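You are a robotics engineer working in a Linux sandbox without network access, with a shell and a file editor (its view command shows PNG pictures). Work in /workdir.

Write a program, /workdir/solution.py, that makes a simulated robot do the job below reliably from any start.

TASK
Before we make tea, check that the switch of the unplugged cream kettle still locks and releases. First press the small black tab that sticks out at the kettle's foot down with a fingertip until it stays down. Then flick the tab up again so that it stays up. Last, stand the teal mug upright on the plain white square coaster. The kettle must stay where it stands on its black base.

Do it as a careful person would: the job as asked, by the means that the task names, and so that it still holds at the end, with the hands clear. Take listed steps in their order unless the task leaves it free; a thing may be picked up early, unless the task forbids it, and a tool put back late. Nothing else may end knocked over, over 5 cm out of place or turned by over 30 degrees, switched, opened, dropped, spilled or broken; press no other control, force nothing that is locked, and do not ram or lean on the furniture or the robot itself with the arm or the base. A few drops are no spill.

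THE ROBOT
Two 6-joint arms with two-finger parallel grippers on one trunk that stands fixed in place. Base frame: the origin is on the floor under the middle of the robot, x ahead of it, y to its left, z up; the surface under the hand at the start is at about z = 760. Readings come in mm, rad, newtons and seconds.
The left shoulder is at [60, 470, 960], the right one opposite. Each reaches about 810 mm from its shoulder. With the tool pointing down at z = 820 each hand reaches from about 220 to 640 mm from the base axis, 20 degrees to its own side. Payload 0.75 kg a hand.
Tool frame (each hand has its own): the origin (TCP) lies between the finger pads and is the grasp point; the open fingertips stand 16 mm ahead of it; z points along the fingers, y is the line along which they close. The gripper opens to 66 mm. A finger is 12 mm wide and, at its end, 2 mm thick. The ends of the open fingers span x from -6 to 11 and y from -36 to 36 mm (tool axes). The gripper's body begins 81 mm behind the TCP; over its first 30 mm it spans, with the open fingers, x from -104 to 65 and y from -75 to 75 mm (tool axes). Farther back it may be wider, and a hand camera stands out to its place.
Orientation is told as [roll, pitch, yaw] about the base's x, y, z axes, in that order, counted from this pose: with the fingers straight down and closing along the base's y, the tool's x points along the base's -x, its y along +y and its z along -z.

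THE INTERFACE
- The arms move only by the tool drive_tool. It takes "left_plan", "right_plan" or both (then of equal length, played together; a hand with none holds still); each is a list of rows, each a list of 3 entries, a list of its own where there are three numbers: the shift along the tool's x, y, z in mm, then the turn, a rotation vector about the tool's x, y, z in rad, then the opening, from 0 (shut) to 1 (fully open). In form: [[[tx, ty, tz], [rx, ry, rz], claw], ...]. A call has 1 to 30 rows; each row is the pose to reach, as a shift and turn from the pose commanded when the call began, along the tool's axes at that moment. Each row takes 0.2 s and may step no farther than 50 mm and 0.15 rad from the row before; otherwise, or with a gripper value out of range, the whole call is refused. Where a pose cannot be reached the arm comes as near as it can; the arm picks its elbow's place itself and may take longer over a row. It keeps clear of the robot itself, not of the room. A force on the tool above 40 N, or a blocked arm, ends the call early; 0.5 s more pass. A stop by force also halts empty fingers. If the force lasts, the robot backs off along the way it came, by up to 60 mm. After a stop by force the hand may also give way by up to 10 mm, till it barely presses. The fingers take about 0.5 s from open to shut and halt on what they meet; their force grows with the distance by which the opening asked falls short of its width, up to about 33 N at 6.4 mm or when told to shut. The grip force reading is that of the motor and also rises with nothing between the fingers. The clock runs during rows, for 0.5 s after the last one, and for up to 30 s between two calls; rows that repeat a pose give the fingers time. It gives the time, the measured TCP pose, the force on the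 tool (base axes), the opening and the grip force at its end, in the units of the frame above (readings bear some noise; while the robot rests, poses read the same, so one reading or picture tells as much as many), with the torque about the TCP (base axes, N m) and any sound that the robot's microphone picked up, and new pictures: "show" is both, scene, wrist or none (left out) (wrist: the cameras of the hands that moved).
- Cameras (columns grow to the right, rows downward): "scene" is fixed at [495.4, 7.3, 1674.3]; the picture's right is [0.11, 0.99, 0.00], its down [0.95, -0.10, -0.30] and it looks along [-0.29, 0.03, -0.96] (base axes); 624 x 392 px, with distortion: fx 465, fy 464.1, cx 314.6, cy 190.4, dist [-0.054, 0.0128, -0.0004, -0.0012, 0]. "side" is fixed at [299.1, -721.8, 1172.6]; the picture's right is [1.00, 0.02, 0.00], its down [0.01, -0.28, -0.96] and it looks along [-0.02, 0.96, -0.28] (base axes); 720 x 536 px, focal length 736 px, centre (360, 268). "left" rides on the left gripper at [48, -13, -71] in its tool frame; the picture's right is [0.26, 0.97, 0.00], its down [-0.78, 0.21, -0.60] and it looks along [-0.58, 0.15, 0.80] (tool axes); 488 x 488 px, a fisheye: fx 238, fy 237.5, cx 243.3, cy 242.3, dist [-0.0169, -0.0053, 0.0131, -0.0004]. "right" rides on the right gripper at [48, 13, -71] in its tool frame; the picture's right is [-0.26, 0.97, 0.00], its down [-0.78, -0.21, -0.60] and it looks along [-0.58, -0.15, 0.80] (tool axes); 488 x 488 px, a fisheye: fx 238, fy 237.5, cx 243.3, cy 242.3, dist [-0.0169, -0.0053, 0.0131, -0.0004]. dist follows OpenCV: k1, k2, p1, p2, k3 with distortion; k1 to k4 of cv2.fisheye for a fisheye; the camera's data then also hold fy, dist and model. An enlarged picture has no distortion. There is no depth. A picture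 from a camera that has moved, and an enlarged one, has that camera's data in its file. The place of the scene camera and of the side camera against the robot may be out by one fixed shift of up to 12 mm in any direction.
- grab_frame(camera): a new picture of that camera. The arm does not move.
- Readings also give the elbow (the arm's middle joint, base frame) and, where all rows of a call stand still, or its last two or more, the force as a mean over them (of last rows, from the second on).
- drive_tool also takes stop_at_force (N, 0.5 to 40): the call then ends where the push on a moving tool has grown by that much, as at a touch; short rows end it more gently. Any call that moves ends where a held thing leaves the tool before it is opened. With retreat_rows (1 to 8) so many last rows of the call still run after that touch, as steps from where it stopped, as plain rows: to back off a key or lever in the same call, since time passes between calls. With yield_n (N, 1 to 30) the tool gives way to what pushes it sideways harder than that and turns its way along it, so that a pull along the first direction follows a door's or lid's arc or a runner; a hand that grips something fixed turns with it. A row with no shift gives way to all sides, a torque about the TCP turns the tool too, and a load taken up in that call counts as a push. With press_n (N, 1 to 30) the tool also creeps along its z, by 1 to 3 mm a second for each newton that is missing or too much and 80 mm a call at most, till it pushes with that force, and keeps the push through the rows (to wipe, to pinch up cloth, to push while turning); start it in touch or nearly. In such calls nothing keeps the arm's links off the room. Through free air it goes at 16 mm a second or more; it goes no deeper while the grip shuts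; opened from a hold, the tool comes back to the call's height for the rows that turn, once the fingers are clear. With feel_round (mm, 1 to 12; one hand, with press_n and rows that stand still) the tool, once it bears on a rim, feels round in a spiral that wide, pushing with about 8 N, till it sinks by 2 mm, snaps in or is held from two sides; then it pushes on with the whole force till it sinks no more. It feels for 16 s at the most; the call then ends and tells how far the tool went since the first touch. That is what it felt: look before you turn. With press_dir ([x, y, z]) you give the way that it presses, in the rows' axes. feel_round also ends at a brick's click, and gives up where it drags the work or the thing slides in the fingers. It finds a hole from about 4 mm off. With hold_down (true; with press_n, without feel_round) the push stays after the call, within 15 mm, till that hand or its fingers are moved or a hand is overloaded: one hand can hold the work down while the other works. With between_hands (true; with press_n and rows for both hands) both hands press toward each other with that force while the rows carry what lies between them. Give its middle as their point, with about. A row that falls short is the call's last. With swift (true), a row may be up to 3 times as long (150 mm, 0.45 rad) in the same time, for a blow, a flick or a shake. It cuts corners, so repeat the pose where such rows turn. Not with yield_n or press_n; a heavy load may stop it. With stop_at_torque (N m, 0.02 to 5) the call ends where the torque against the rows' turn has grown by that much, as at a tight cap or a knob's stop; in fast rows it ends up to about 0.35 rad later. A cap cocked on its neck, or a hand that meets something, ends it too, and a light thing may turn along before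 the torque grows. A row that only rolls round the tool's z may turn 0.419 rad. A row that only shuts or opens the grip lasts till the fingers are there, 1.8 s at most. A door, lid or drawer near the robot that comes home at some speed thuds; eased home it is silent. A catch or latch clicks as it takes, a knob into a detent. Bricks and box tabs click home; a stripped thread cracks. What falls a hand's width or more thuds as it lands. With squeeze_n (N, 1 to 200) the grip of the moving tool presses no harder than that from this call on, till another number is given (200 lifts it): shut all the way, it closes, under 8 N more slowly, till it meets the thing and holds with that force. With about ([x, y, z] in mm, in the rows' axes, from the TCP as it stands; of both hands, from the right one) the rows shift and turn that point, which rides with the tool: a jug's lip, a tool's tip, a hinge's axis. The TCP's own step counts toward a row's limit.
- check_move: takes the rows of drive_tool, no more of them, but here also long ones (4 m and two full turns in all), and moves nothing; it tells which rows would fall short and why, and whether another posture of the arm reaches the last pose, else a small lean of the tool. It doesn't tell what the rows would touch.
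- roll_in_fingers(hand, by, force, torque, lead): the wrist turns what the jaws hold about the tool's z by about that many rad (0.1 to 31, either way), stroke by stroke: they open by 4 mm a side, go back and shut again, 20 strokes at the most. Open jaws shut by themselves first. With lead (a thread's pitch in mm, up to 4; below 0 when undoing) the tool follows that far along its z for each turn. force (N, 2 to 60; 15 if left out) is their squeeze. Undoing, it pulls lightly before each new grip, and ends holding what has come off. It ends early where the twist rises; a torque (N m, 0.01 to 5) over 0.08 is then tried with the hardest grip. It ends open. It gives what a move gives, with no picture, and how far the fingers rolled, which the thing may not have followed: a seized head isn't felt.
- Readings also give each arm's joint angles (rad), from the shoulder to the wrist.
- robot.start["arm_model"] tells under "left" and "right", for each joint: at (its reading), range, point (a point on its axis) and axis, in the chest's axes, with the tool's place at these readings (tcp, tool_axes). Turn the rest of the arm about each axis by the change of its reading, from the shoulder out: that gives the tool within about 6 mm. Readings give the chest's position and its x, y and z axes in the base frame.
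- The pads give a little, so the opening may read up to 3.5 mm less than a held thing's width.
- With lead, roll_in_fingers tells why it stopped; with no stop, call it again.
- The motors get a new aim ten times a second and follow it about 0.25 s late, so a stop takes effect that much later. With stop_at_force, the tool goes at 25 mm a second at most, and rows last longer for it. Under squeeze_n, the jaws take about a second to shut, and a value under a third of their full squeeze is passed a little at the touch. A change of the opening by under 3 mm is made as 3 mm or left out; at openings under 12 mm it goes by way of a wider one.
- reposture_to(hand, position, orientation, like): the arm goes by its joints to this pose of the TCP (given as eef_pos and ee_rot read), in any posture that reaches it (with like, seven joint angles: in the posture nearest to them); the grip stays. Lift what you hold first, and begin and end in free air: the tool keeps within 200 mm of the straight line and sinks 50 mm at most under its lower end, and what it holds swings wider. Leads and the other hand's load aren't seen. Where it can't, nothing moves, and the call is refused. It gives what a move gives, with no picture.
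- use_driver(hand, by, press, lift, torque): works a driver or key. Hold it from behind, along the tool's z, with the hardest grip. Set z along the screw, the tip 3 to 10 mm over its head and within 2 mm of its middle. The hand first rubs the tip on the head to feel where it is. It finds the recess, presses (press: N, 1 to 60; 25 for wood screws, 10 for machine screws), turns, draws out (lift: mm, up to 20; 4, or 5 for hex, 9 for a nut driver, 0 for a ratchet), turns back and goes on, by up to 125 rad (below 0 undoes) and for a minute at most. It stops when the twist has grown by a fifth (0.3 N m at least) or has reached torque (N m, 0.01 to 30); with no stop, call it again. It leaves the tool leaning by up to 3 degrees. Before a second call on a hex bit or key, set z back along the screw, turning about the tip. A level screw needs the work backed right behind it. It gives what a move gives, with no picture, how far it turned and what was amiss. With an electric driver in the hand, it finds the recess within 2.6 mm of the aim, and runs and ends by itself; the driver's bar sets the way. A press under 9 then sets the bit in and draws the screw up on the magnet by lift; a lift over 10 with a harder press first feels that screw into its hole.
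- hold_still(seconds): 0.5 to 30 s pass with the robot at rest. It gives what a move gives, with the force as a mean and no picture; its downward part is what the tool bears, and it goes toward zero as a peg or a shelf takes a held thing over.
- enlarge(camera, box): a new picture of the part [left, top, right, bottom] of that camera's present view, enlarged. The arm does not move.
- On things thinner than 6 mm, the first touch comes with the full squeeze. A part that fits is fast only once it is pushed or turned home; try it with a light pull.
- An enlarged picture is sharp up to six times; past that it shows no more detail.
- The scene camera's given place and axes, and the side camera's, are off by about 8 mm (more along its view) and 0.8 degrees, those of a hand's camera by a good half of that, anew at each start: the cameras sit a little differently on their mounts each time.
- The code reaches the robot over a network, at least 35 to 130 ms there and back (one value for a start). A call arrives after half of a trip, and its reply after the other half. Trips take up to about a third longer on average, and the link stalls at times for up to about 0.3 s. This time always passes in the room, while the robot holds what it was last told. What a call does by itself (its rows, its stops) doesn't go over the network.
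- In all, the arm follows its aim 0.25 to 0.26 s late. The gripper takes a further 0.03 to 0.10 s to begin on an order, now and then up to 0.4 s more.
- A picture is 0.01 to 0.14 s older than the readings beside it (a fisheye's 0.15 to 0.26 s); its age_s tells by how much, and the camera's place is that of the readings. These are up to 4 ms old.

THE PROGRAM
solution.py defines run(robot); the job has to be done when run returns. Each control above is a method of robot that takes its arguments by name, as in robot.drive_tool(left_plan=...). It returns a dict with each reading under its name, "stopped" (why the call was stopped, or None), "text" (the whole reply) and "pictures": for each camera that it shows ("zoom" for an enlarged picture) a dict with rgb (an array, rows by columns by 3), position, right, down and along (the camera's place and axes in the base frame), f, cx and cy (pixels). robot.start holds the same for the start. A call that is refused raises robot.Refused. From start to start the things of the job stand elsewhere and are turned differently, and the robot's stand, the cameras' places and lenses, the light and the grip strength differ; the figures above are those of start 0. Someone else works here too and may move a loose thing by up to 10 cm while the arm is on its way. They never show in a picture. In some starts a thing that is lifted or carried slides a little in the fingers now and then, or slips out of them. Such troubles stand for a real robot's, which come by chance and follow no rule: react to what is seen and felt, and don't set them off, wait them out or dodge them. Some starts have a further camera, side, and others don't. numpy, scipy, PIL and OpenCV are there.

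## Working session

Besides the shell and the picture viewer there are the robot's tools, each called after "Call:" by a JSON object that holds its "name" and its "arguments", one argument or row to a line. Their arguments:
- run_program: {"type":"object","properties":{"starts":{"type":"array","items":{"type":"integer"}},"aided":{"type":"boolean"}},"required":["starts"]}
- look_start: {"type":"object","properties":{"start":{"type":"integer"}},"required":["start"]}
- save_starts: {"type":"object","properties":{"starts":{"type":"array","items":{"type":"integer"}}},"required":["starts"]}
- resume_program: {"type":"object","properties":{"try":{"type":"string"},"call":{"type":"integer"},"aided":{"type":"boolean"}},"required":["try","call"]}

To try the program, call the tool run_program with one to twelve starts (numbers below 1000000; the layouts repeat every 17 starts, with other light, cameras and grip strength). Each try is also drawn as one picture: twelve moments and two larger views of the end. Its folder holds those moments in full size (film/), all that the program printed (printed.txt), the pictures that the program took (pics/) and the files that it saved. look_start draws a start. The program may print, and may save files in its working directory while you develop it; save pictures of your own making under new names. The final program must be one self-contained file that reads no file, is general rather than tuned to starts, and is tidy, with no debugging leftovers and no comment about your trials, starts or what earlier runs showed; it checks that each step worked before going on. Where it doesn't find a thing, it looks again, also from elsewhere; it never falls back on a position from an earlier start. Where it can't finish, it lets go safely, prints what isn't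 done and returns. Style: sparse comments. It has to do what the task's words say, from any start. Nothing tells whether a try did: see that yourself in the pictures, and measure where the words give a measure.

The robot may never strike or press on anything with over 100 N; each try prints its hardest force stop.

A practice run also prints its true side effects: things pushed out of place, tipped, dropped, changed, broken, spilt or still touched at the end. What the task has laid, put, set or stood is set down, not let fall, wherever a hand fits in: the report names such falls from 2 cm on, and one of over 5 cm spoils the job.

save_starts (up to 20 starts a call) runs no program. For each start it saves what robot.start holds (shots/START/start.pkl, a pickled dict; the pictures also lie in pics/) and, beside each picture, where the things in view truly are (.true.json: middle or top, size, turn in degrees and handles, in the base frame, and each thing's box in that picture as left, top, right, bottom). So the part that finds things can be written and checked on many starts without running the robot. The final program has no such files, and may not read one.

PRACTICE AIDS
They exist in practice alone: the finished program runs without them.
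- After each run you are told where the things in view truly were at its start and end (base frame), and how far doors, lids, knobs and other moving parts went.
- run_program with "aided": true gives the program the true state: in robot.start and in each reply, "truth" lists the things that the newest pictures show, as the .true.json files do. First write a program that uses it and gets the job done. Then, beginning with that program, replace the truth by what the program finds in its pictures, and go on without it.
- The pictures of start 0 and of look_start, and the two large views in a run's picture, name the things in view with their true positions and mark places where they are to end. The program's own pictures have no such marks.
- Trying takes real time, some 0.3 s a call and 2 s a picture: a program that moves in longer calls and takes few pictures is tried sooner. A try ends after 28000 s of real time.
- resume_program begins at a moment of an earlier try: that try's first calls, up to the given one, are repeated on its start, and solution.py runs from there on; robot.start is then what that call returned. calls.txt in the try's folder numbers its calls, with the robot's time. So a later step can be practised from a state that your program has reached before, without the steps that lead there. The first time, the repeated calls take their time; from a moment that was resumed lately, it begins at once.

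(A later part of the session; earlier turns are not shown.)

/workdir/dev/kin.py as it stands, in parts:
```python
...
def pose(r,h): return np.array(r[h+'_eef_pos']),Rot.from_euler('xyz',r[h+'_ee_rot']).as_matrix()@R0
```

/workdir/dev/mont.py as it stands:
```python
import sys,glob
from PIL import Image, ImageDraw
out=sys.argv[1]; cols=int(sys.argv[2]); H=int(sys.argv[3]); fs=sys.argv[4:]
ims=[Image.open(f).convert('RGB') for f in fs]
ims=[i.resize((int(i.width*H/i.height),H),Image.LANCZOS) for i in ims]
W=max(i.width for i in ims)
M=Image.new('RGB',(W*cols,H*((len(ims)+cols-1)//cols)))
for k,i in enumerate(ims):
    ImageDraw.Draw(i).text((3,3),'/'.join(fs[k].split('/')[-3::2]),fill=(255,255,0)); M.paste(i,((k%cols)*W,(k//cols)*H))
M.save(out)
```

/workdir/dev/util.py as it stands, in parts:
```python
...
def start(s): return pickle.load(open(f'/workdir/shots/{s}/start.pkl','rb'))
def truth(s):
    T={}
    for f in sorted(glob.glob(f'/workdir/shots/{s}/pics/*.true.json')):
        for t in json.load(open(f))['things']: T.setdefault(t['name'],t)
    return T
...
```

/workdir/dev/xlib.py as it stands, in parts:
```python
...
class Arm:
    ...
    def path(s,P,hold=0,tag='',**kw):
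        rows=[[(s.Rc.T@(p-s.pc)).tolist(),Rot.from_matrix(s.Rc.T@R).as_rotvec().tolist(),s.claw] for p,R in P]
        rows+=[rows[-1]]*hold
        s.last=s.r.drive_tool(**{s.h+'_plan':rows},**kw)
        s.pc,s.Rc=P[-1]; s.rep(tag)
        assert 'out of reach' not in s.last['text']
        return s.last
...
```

```bash
cd /workdir; cat dev/kshape.py dev/fing.py; cat shots/0/pics/000_scene.true.json | head -c 3500
```

```text
import sys; sys.path.insert(0,'dev')
from util import *; import kin
g=lib('a','b'); globals().update(g)
def ring(c,r,z,n):
    a=np.arange(n)*2*np.pi/n; e=heading(a); return np.array([c[0],c[1],z])+r*e,e,heading(a+np.pi/2)
def cone_sides(c,r0,z0,r1,z1,eye):
    k=(r1-r0)/(z1-z0); d=eye-[c[0],c[1],0]; a=np.arctan2(d[1],d[0]); h=np.arccos(np.clip((r0+k*(eye[2]-z0))/flat(d),-1,1))
    for s in(-1,1):
        e=heading(a+s*h); yield np.array([c[0],c[1],z0])+r0*e,np.array([c[0],c[1],z1])+r1*e,e
def outline(c,yaw,tilt,bo,eye,s,full):
    Rb,zb0,zb1,r0,z0,r1,u0,u1,hw,ht,zc,rho=s; z1=965; o=Outline(); cb=c+np.r_[bo,0]
    P,e,t=ring(cb,Rb,zb0,72); o.add('base',GREY,P,t,e-Z*.5,((eye-P)*e).sum(1)>0)
    P,e,t=ring(cb,Rb,zb1,72); o.add('base',GREY,P,t,e,((eye-P)*e).sum(1)<0)
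    P,e,t=ring(c,r0,z0,72); o.add('foot',WHITE,P,t,Z-.1*e,(unit(eye-P)*(e+.08*Z)).sum(1)>.1)
    for a,b,e in cone_sides(c,r0,z0,r1,z1,eye): o.line('body',WHITE,a+.03*(b-a),b-.2*(b-a),-e,16)
    u,v=heading(yaw),heading(yaw+np.pi/2); piv=c+72.5*u+798*Z; A=turn(v*tilt)@np.stack([u,v,Z],1)
    mid=piv+A@[(u0+u1)/2-72.5,0,zc]; half=np.array([(u1-u0)/2,hw,ht])-rho; E=A.T@(eye-mid)
    for i in range(3):
        j,k=(i+1)%3,(i+2)%3
        if i==2: continue
        for sj in(-1,1):
            for sk in(-1,1):
                m=np.zeros(3); m[j],m[k]=sj*half[j],sk*half[k]; d=np.eye(3)[i]; w=E-m
                n=unit(np.cross(d,w)); n*=np.sign(n[j]*sj+n[k]*sk); m=m+rho*n
                o.line('tab',GREY,mid+A@(m-half[i]*d),mid+A@(m+half[i]*d),A@n,10,(w[j]*sj>0)!=(w[k]*sk>0))
    o.done()
    if full:
        d=unit(o.points-eye); T=np.r_[-np.arange(3,200,4.),np.arange(3,120,3.)]; Q=o.points[:,None]+T[:,None]*d[:,None]
        z=Q[...,2]; r=flat(Q-c); body=(z>z0)&(z<975)&(r<r0+(r1-r0)*(z-z0)/(z1-z0)-.5)
        dark=((z>760)&(z<zb1)&(flat(Q-cb)<Rb-.5))|((z>760)&(z<=z0)&(r<r0-1))
        tab=(np.abs((Q-mid)@A)<half+rho+1.5).all(-1); front=T<0; ist=o.name=='tab'
        o.used=o.used&~(body|dark|(tab&~ist[:,None]))[:,front].any(1)&~(ist&(dark|body)[:,~front].any(1))
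    return o
def finger_hull(side,w):
    return np.array([[x,side*(w/2+t),z] for z,xs,ts in[(16,(-2,10),(-1,3)),(-50,(-27,26),(-1,30))] for x in xs for t in ts])
def job(pic,K,yaw,hand=None,r=None,wrist=False):
    v=View(pic); K=np.array([K[0],K[1],0.])
    if hand:
        p,R=kin.pose(r,hand)
        for side in(-1,1): v.hide(p+finger_hull(side,r[hand+'_gripper_width'])@R.T,12 if v.model else 20)
    sg=[.05]*3+[8]*3 if hand else [.01]*3+[6]*3
    def model(x,s,full):
        w=v.moved(x[:3],x[3:6],v.p); return w,outline(K,yaw,0,np.zeros(2),w.p,s,full)
    return dict(model=model,x=np.zeros(6),prior=np.zeros(6),sigma=sg,v=v,hand=hand)
def init(j,s):
    best=None; st=.04 if j['hand'] else .012; v=j['v']
    for a in(-1,0,1):
      for b in(-1,0,1):
        f=Fit(lambda x,full:j['model'](x,s,full),np.r_[st*(a*v.R[:,0]+b*v.R[:,1]),0,0,0],j['sigma'],(12,8,5,4,3) if v.f[0]<1000 else (24,16,8,5,3),prior=np.zeros(6))
        if best is None or f.hit.sum()>best.hit.sum(): best=f
    j['x']=best.x; return best.support()
if __name__=='__main__':
    s0=[89.5,760,783,78,793,64,100,127,13,3.5,0,2.5]
    jobs=[]; yaw=rad(-65)
    for tag,cam,r,last in pickle.load(open('runs/003_start0/log.pkl','rb')):
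        pic=list(r['pictures'].values())[0]
        if cam=='left': jobs.append(job(pic,(350,270),yaw,'left',last))
        elif cam=='scene': jobs.append(job(pic,(350,270),yaw))
    for run,K in(('006_start0',(350,270)),('006_start2',(400,270))):
      for tag,cam,r,last in pickle.load(open(f'runs/{run}/log.pkl','rb')):
        if cam=='left' and tag in('c1','z1'): jobs.append(job(list(r['pictures'].values())[0],K,yaw,'left',last))
    for s in(0,2,4,5,7,8,9,11,15): jobs.append(job(start(s)['pictures']['side'],truth(s)['kettle base']['centre'],yaw))
    sup=[init(j,s0) for j in jobs]; print(np.array(sup))
    s=bundle(g,jobs,s0,[0,0.5,.5,2,3,4,4,4,3,1,.5,.5],(4,3,3,2,2))
    print(np.array([j['fit'].support() for j in jobs])); print(np.array([j['x'] for j in jobs[:10]])*[57,57,57,1,1,1])
    mont([show(j['fit'].view,j['fit'].outline,j['fit'].hit,3,'auto') for j in jobs[:15]],5,380)
import sys; sys.path.insert(0,'dev')
from util import *; import kin
g=lib('a','b'); globals().update(g)
def outline(w,s):
    xa,xb,zt,t0,sa,ta,sb,tb,ti=s; o=Outline()
    for side in(-1,1):
        P=lambda x,t,z: np.array([x,side*(w/2+t),z])
        A=P(xa,ti,zt); B=P(xb,ti,zt)
        o.line('tip',BROWN,A+.12*(B-A),B+.12*(A-B),-side*Y+.3*Z,8)
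        d=np.array([-sb,side*tb,-1.]); o.line('inner',BROWN,B+1.5*d,B+30*d,-side*Y,16)
        C=P(xa,t0,zt); d=np.array([sa,side*ta,-1.]); o.line('outer',BROWN,C+1.5*d,C+24*d,X+.5*Z+.3*side*Y,16)
    return o.done()
def job(pic,r,h):
    v=View(pic); p,R=kin.pose(r,h); v.p=R.T@(v.p-p); v.R=R.T@v.R; w=r[h+'_gripper_width']
    return dict(model=lambda x,s,full:(v.moved(x[:3],x[3:],v.p),outline(w,s)),x=np.zeros(6),prior=np.zeros(6),sigma=[.006]*3+[3]*3,h=h,v=v)
jobs=[]
for s in range(17):
    d=start(s)
    for h in('left','right'): jobs.append(job(d['pictures'][h],d,h))
print(jobs[0]['v'].p,jobs[0]['v'].R, jobs[1]['v'].p,np.std([j['v'].p for j in jobs[::2]],0))
for run in('006_start0','006_start2'):
    for tag,cam,r,last in pickle.load(open(f'runs/{run}/log.pkl','rb')):
        if tag in('c1','c0.75'): jobs.append(job(r['pictures'][cam],last,cam)); print(cam,jobs[-1]['v'].p)
s0=[6,-4,16,2,.25,.34,.3,0.03,0]
for j in jobs:
    best=None
    for dx in(-3,0,3):
      for dy in(-3,0,3):
        f=Fit(lambda x,full:j['model'](x,s0,full),[0,0,0,dx,dy,0],j['sigma'],(10,7,5,4,3),prior=np.zeros(6))
        if best is None or f.support()>best.support(): best=f
    j['x']=best.x
s=bundle(g,jobs,s0,[2,2,2,1,.1,.1,.1,.1,1],(5,4,3,3,2,2,2))
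xs=np.array([j['x'] for j in jobs]); print('mean',xs.mean(0),'sd',xs.std(0)*[57,57,57,1,1,1]); print([round(float(j["fit"].support()),2) for j in jobs]); print(xs[:8,3:])
mont([show(j['fit'].view,j['fit'].outline,j['fit'].hit,3,[90,150,400,330]) for j in jobs[1:8:2]+jobs[-8:]],4,280)
{"time_s": 0.0, "things": [{"name": "kettle switch", "centre": [397.0, 169.0, 798.0], "handles": [[399.0, 164.0, 802.0]], "moves": "turns", "axis": [0.91, 0.42, 0.0], "pivot": [380.0, 204.0, 798.0], "now": 0.0, "shut_open": [0.0, 14.0], "box": [382, 265, 408, 286]}, {"name": "mug", "centre": [419.0, -135.0, 807.0], "size": [116.0, 78.0, 95.0], "yaw": -41.0, "tilt": 0, "foot_top_z": [760.0, 855.0], "handles": [[459.0, -170.0, 815.0]], "box": [209, 274, 261, 335]}, {"name": "blank coaster", "centre": [292.0, 1.0, 762.0], "size": [95.0, 95.0, 4.0], "yaw": 0.0, "tilt": 0, "foot_top_z": [760.0, 764.0], "box": [274, 213, 325, 264]}, {"name": "kettle lid", "centre": [353.0, 270.0, 975.0], "handles": [[337.0, 271.0, 998.0]], "moves": "turns", "axis": [0.09, 1.0, 0.0], "pivot": [411.0, 265.0, 975.0], "now": -0.0, "shut_open": [0.0, 82.0], "box": [465, 209, 503, 266]}, {"name": "kettle", "centre": [381.0, 267.0, 874.0], "size": [219.0, 156.0, 196.0], "yaw": -5.0, "tilt": 0, "foot_top_z": [776.0, 972.0], "handles": [[475.0, 259.0, 889.0]], "box": [399, 212, 492, 319]}, {"name": "kettle base", "centre": [350.0, 270.0, 771.0], "size": [179.0, 179.0, 23.0], "yaw": -5.0, "tilt": 0, "foot_top_z": [760.0, 783.0], "box": [390, 213, 481, 296]}, {"name": "gift tag", "centre": [530.0, 100.0, 761.0], "size": [55.0, 100.0, 1.0], "yaw": -86.0, "tilt": 0, "foot_top_z": [760.0, 761.0], "box": [344, 324, 385, 384]}, {"name": "gift tag", "centre": [530.0, 30.0, 761.0], "size": [55.0, 100.0, 1.0], "yaw": -88.0, "tilt":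 0, "foot_top_z": [760.0, 761.0], "box": [309, 329, 346, 388]}, {"name": "kettle cord", "centre": [344.0, 423.0, 769.0], "corners": [[376.0, 356.0, 769.0], [366.0, 470.0, 777.0], [322.0, 458.0, 771.0], [376.0, 356.0, 769.0]], "top_z": 777.0, "box": [491, 221, 536, 256]}, {"name": "kettle plug", "centre": [390.0, 470.0, 774.0], "size": [26.0, 30.0, 28.0], "yaw": -90.0, "tilt": 0, "foot_top_z": [760.0, 788.0], "box": [528, 243, 547, 265]}, {"name": "gift tag", "centre": [645.0, 100.0, 761.0], "size": [55.0, 100.0, 1.0], "yaw": -85.0, "tilt": 0, "foot_top_z": [760.0, 761.0], "box": [353, 387, 384, 398]}, {"name": "blank card", "centre": [700.0, 215.0, 761.0], "size": [100.0, 135.0, 1.0], "yaw": -89.0, "tilt": 0, "foot_top_z": [760.0, 761.0]}, {"name": "blank card", "centre": [700.0, 330.0, 761.0], "size": [100.0, 135.0, 1.0], "yaw": -89.0, "tilt": 0, "foot_top_z": [760.0, 761.0], "box": [483, 390, 521, 397]}, {"name": "seal press lever", "centre": [637.0, 530.0, 912.0], "handles": [[619.0, 530.0, 927.0]], "moves": "turns", "axis": [0.0, -1.0, 0.0], "pivot": [715.0, 530.0, 847.0], "now": -0.0, "shut_open": [0.0, 38.0]}]}
```

View /workdir/start0/pics/000_scene.png

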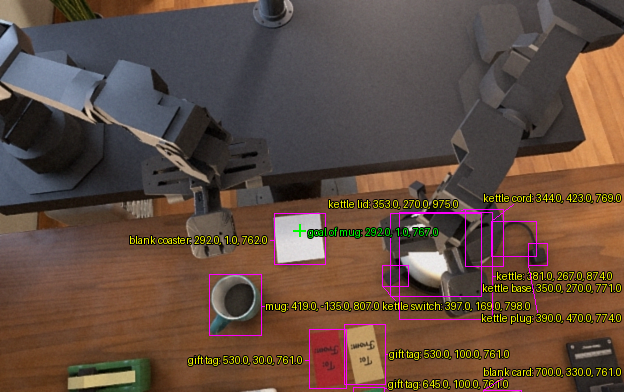

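```bash
cd /workdir; python dev/mont.py pics/a.png 4 260 $(for s in $(seq 1 16); do echo shots/$s/pics/000_scene.png; done); cat dev/x1.py; python - <<'E'
import sys; sys.path.insert(0,'dev')
from util import *
for s in range(17):
    T=truth(s); m=T.get('mug'); c=T.get('blank coaster'); k=T.get('kettle base'); d=start(s)
    print(s,k['centre'][:2],m and (m['centre'][:2],m['yaw']),c and (c['centre'][:2],c['yaw']),np.round(d['pictures']['scene']['position']),np.round(d['left_eef_pos']),np.round(d['right_eef_pos']))
E
```

```text
def run(robot):
    T=things(robot.start); K=np.array(T['kettle base']['centre'],float)
    L=Arm(robot,'left'); Rr=Arm(robot,'right')
    Rr.go([300,-330,1100],tag='park')
    u=np.array([np.cos(rad(-65)),np.sin(rad(-65)),0]); tab=K+115*u; tab[2]=801
    L.go([L.pc[0],L.pc[1],1090],tag='up')
    L.go([tab[0]-80,tab[1]-70,1090],tag='over')
    R=frame(rad(50),rad(50),rad(-90)); sg=-np.sign(R[2,1]); off=np.array([0,sg*25,16.])
    L.swing([tab[0]-90,tab[1]-90,980],R,tag='turn')
    snap(robot,'left','open',arm=L)
    snap(robot,'scene','s')
    L.settle(tab-R@off-100*R[:,2],R,claw=50/66,tag='100'); snap(robot,'left','100',arm=L)
    L.settle(tab-R@off-50*R[:,2],R,tag='50'); snap(robot,'left','50',arm=L)
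    L.settle(tab-R@off-25*R[:,2],R,tag='25'); snap(robot,'left','25',arm=L)
    r=snap(robot,'side','25'); snap(robot,'side','25z',[300,230,540,410]); snap(robot,'left','25z',[100,80,340,320],arm=L)
0 [350.0, 270.0] ([419.0, -135.0], -41.0) ([292.0, 1.0], 0.0) [ 495.    7. 1674.] [ 374.  189. 1028.] [ 277.  -88. 1082.]
1 [400.0, 220.0] ([474.0, -110.0], -73.0) ([305.0, -26.0], -160.0) [ 347.   55. 1701.] [ 314.  164. 1093.] [ 324. -142. 1028.]
2 [400.0, 270.0] ([504.0, -96.0], -17.0) ([338.0, -41.0], -10.0) [ 523.   64. 1678.] [ 312.  167. 1086.] [ 345.  -77. 1027.]
3 [400.0, 270.0] ([437.0, -126.0], 177.0) ([421.0, 2.0], -70.0) [  67.  114. 1622.] [ 344.  238. 1068.] [ 332. -124. 1055.]
4 [350.0, 270.0] ([415.0, -125.0], 41.0) ([268.0, -67.0], 89.0) [  89.  241. 1665.] [ 366.  203. 1028.] [ 278.  -82. 1060.]
5 [400.0, 220.0] ([534.0, -156.0], -130.0) ([426.0, -13.0], 94.0) [ 586. -117. 1663.] [ 330.  130. 1054.] [ 268. -111. 1068.]
6 [350.0, 270.0] ([406.0, 58.0], -1.0) ([256.0, 40.0], 72.0) [ 155.  333. 1673.] [ 404.  401. 1061.] [ 347.  -68. 1027.]
7 [400.0, 220.0] ([390.0, -164.0], -13.0) ([460.0, 37.0], -8.0) [ 532. -266. 1992.] [ 271.  104. 1090.] [ 328. -133. 1028.]
8 [350.0, 170.0] ([377.0, -71.0], -48.0) ([255.0, -12.0], 6.0) [  -5. -116. 1640.] [ 372.  192. 1028.] [ 336. -111. 1028.]
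9 [350.0, 220.0] ([448.0, -189.0], -143.0) ([404.0, 12.0], 98.0) [ 583. -134. 1649.] [ 267.  114. 1075.] [ 319. -154. 1029.]
10 [350.0, 220.0] ([360.0, -147.0], -166.0) ([288.0, -38.0], -169.0) [ 448.   26. 2028.] [ 270.  108. 1066.] [ 320. -151. 1028.]
11 [400.0, 220.0] ([403.0, -165.0], -91.0) ([409.0, -23.0], -85.0) [ 244.   82. 1667.] [ 373.  190. 1028.] [ 317. -157. 1076.]
12 [400.0, 220.0] ([366.0, -177.0], -113.0) ([392.0, -11.0], -164.0) [ 630. -181. 2000.] [ 272.  102. 1077.] [ 334. -116. 1028.]
13 [400.0, 170.0] ([457.0, -92.0], -104.0) ([331.0, -184.0], -51.0) [  49. -115. 2009.] [ 283.   64. 1071.] [ 313. -165. 1065.]
14 [350.0, 170.0] ([441.0, -170.0], -50.0) ([270.0, -26.0], 140.0) [ 428.  -14. 1689.] [ 276.   90. 1060.] [ 307. -177. 1075.]
15 [350.0, 270.0] ([477.0, -94.0], 162.0) ([270.0, -14.0], 151.0) [ 480.  111. 1688.] [ 312.  168. 1066.] [ 346.  -72. 1027.]
16 [350.0, 270.0] ([350.0, -110.0], -145.0) ([359.0, 42.0], 4.0) [ 179.  -59. 1680.] [ 305.  180. 1099.] [ 339. -102. 1027.]
```

View /workdir/pics/a.png

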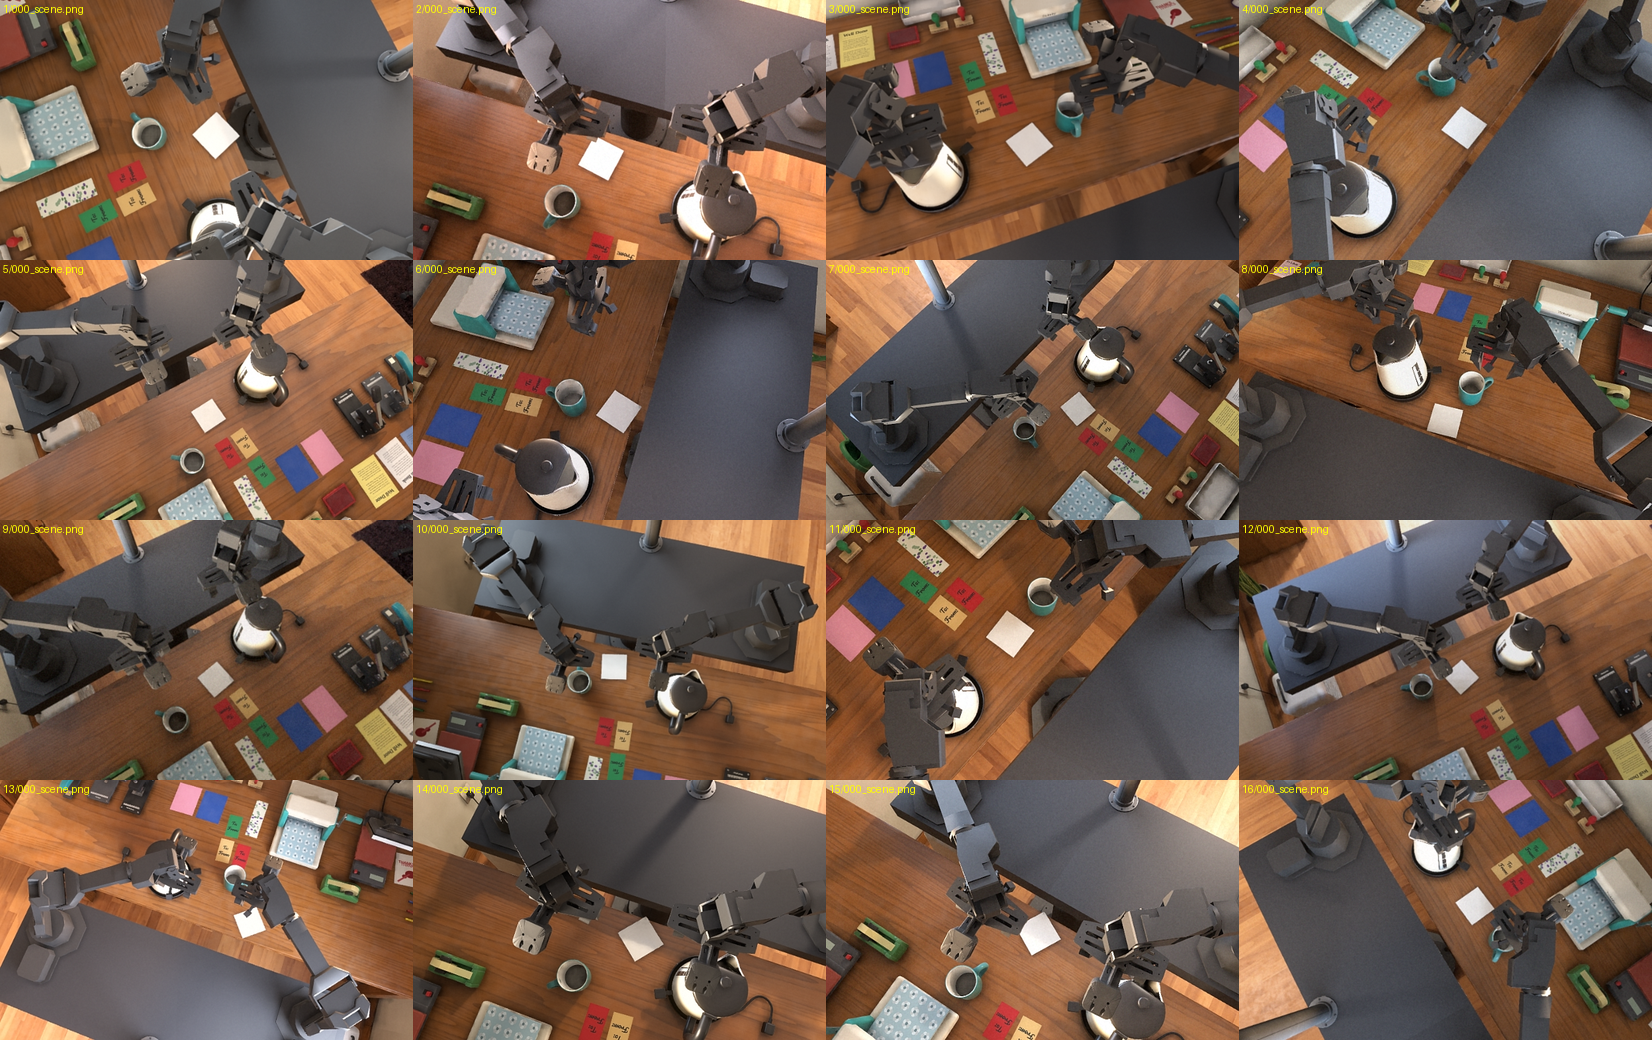

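```bash
cd /workdir; python - <<'E'
import sys; sys.path.insert(0,'dev')
from util import *; import kin
d=start(3); print(d.keys()); print(d['arm_model']['left']); print({k:v for k,v in d['pictures']['left'].items() if k!='rgb'})
for s in range(17):
    d=start(s); 
    for h in('left','right'):
        p,R=kin.pose(d,h); q=kin.ik(h,p,R); c=d['pictures'][h]
        if s%4==0: print(s,h,q,np.array(d[h+'_joint angles']),R.T@(np.array(c['position'])-p))
E
sed -n 1,40p runs/003_start0/printed.txt | cut -c1-220
```

```text
dict_keys(['stopped', 'text', 't', 'left_eef_pos', 'left_ee_rot', 'left_force', 'left_torque', 'left_gripper_width', 'left_gripper_force', 'left_joint angles', 'left_elbow', 'right_eef_pos', 'right_ee_rot', 'right_force', 'right_torque', 'right_gripper_width', 'right_gripper_force', 'right_joint angles', 'right_elbow', 'chest position', 'chest axes', 'pictures', 'arm_model'])
{'at': [0.68487, 0.03211, 0.0, 1.50639, -0.00052, 1.61426, 0.6833], 'range': [[-3.05433, 3.05433], [-1.81514, 1.22173], [0.0, 0.0], [0.03491, 3.10669], [-3.05433, 3.05433], [-1.8326, 2.19911], [-3.05433, 3.05433]], 'point': [[60.0, 470.0, -48.1], [60.0, 470.0, 0.0], [60.0, 470.0, 0.0], [113.6, 426.3, 297.9], [268.4, 299.8, 304.4], [345.8, 236.6, 307.6], [344.9, 237.4, 202.9]], 'axis': [[0.0, 0.0, -1.0], [0.6325, 0.7746, 0.0], [0.0, 0.0, 0.0], [0.6325, 0.7746, 0.0], [-0.7742, 0.6322, -0.0322], [0.6325, 0.7746, 0.0005], [0.0084, -0.0075, 0.9999]], 'slides': [False, False, False, False, False, False, False], 'tcp': [344.2, 238.1, 107.9], 'tool_axes': [[-1.0, 0.0007, 0.0076], [0.0008, 1.0, 0.0075], [-0.0076, 0.0075, -0.9999]]}
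{'position': array([ 296.8,  225.5, 1139.3]), 'right': array([-0.26,  0.97,  0.01]), 'down': array([0.78, 0.2 , 0.59]), 'along': array([ 0.57,  0.16, -0.81]), 'f': 238.0, 'cx': 243.3, 'cy': 242.3, 'fy': 237.5, 'dist': array([-0.02, -0.01,  0.01, -0.  ]), 'model': 'fisheye', 'age_s': 0.252}
0 left [-0.73 -1.15  1.19  0.    1.54 -0.73] [0.73 0.22 0.   1.39 0.   1.54 0.73] [ 47.87 -11.66 -71.33]
0 right [ 1.06 -1.07  0.9  -0.    1.76  1.06] [1.06 0.3  0.   1.09 0.   1.76 1.05] [ 47.98  12.8  -70.04]
4 left [-0.72 -1.21  1.27 -0.    1.52 -0.72] [0.72 0.17 0.   1.47 0.   1.52 0.72] [ 47.44 -12.3  -71.06]
4 right [ 1.06 -1.06  0.95  0.    1.69  1.06] [1.06 0.31 0.   1.15 0.   1.69 1.06] [ 48.07  12.66 -70.18]
8 left [-0.73 -1.17  1.21  0.    1.54 -0.73] [ 0.73  0.21  0.    1.41 -0.    1.54  0.73] [ 47.37 -12.09 -71.05]
8 right [ 0.92 -1.04  1.02 -0.    1.59  0.92] [ 0.92  0.34  0.    1.22 -0.    1.59  0.92] [ 48.3   12.62 -69.97]
12 left [-1.05 -1.13  1.    0.    1.71 -1.05] [ 1.05  0.24  0.    1.2  -0.    1.71  1.05] [ 48.69 -12.76 -71.17]
12 right [ 0.91 -1.06  1.05  0.    1.59  0.91] [0.91 0.32 0.   1.25 0.   1.59 0.91] [ 48.03  12.71 -70.16]
16 left [-0.87 -1.29  1.14  0.    1.73 -0.87] [0.87 0.08 0.   1.34 0.   1.73 0.87] [ 47.43 -12.7  -71.05]
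16 right [ 0.92 -1.    0.97 -0.    1.61  0.92] [ 0.92  0.38  0.    1.17 -0.    1.61  0.92] [ 48.22  12.66 -70.07]
park   t=2.0 r p=[ 302.1 -326.9 1098.5] e=[ 2.1  3.1 -1.5] er=[0.3 0.3 0.1] F=[10.8  6.2  5.8] w=65.9 gf=0.1 stop=None sw=[0.0]
up     t=3.0 l p=[ 372.2  189.7 1091.6] e=[-1.5  1.1  1.6] er=[-0.2 -0.3 -0.1] F=[-12.3  11.6  -9.4] w=65.9 gf=0.1 stop=None sw=[0.0]
over   t=4.3 l p=[ 318.9   98.1 1092.4] e=[0.3 2.3 2.4] er=[-0.  -0.3  0. ] F=[-12.5  16.7 -12.1] w=65.9 gf=0.1 stop=None sw=[0.0]
turn   t=7.9 l p=[ 314.4   87.9 1050.6] e=[-0.1  0.4  5.9] er=[-0.7 -0.4  0.2] F=[-1.4  3.9  2.3] w=65.9 gf=0.1 stop=None sw=[0.0]
turn   t=11.3 l p=[ 310.8   78.8 1004.2] e=[ 0.4 -0.5  4.8] er=[-0.8 -0.8  0.4] F=[-2.   5.8  1.3] w=65.9 gf=0.0 stop=None sw=[0.0]
turn   t=13.1 l p=[309.6  76.5 983. ] e=[1.  0.7 3. ] er=[-0.3 -0.2  0.4] F=[-6.1 23.2 -3.4] w=65.9 gf=0.1 stop=None sw=[0.0]
100    t=14.6 l p=[350.5 106.3 898.7] e=[-0.3 -3.   7. ] er=[-0.7 -0.3 -0.1] F=[ 0.7 -3.5  5.1] w=49.9 gf=0.0 stop=None sw=[0.0]
fix    t=15.4 l p=[352.1 110.  894.4] e=[-0.  -3.   6.7] er=[-0.8 -0.4 -0.1] F=[ 0.8 -3.3  5.3] w=49.9 gf=0.1 stop=None sw=[0.0]
   miss [ 0.3 -0.  -0.3]
50     t=16.5 l p=[376.7 139.1 863. ] e=[ 0.2 -3.3  7.1] er=[-0.8 -0.6 -0.1] F=[ 0.8 -3.5  5.5] w=49.9 gf=0.0 stop=None sw=[0.0]
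   miss [ 0.3 -0.3  0.4]
25     t=17.6 l p=[389.5 153.9 847.1] e=[ 1.  -3.4  7.7] er=[-0.6 -0.4  0.2] F=[ 0.  -3.9  4.6] w=49.9 gf=0.1 stop=None sw=[0.0]
   miss [ 0.8 -0.1  0.6]
```

```bash
cd /workdir; python dev/kshape.py | tail -15
```

```text
3 [ 89.5  761.01 782.21  79.34 792.54  61.39  97.65 126.03  12.63   3.03  -0.41   2.56] support 0.88
2 [ 89.5  760.97 782.24  79.36 792.47  61.4   97.72 126.08  12.6    3.07  -0.39   2.55] support 0.88
2 [ 89.5  760.95 782.25  79.38 792.45  61.39  97.77 126.13  12.6    3.07  -0.38   2.55] support 0.88
sd [0.36 0.39 0.15 0.36 0.27 0.55 0.35 0.27 0.4  0.41 0.48]
[0.96 0.75 0.92 0.89 0.85 0.81 0.97 0.94 0.94 0.88 0.88 0.92 0.9  0.92 0.73 0.98 0.8  0.79 0.83]
[[-3.79 -3.66  3.02  2.61  0.78  5.93]
 [ 0.22  0.72 -0.45 -2.04  2.03  6.09]
 [-2.73 -3.57  2.33  0.25 -3.37  4.25]
 [-2.85 -3.4   2.22 -0.12 -4.2   5.02]
 [-2.71 -3.24  2.32  1.06 -3.46  4.25]
 [-2.37 -3.51  2.33  0.82 -2.47  1.85]
 [-0.71 -0.51  2.5  -4.89 -2.15 -2.56]
 [-1.33 -1.68  4.2  -1.55 -3.35 -3.13]
 [-1.21  2.62  2.85 -0.89  2.62 -1.51]
 [-0.97  2.58  2.9  -1.09  0.95 -3.26]]
```

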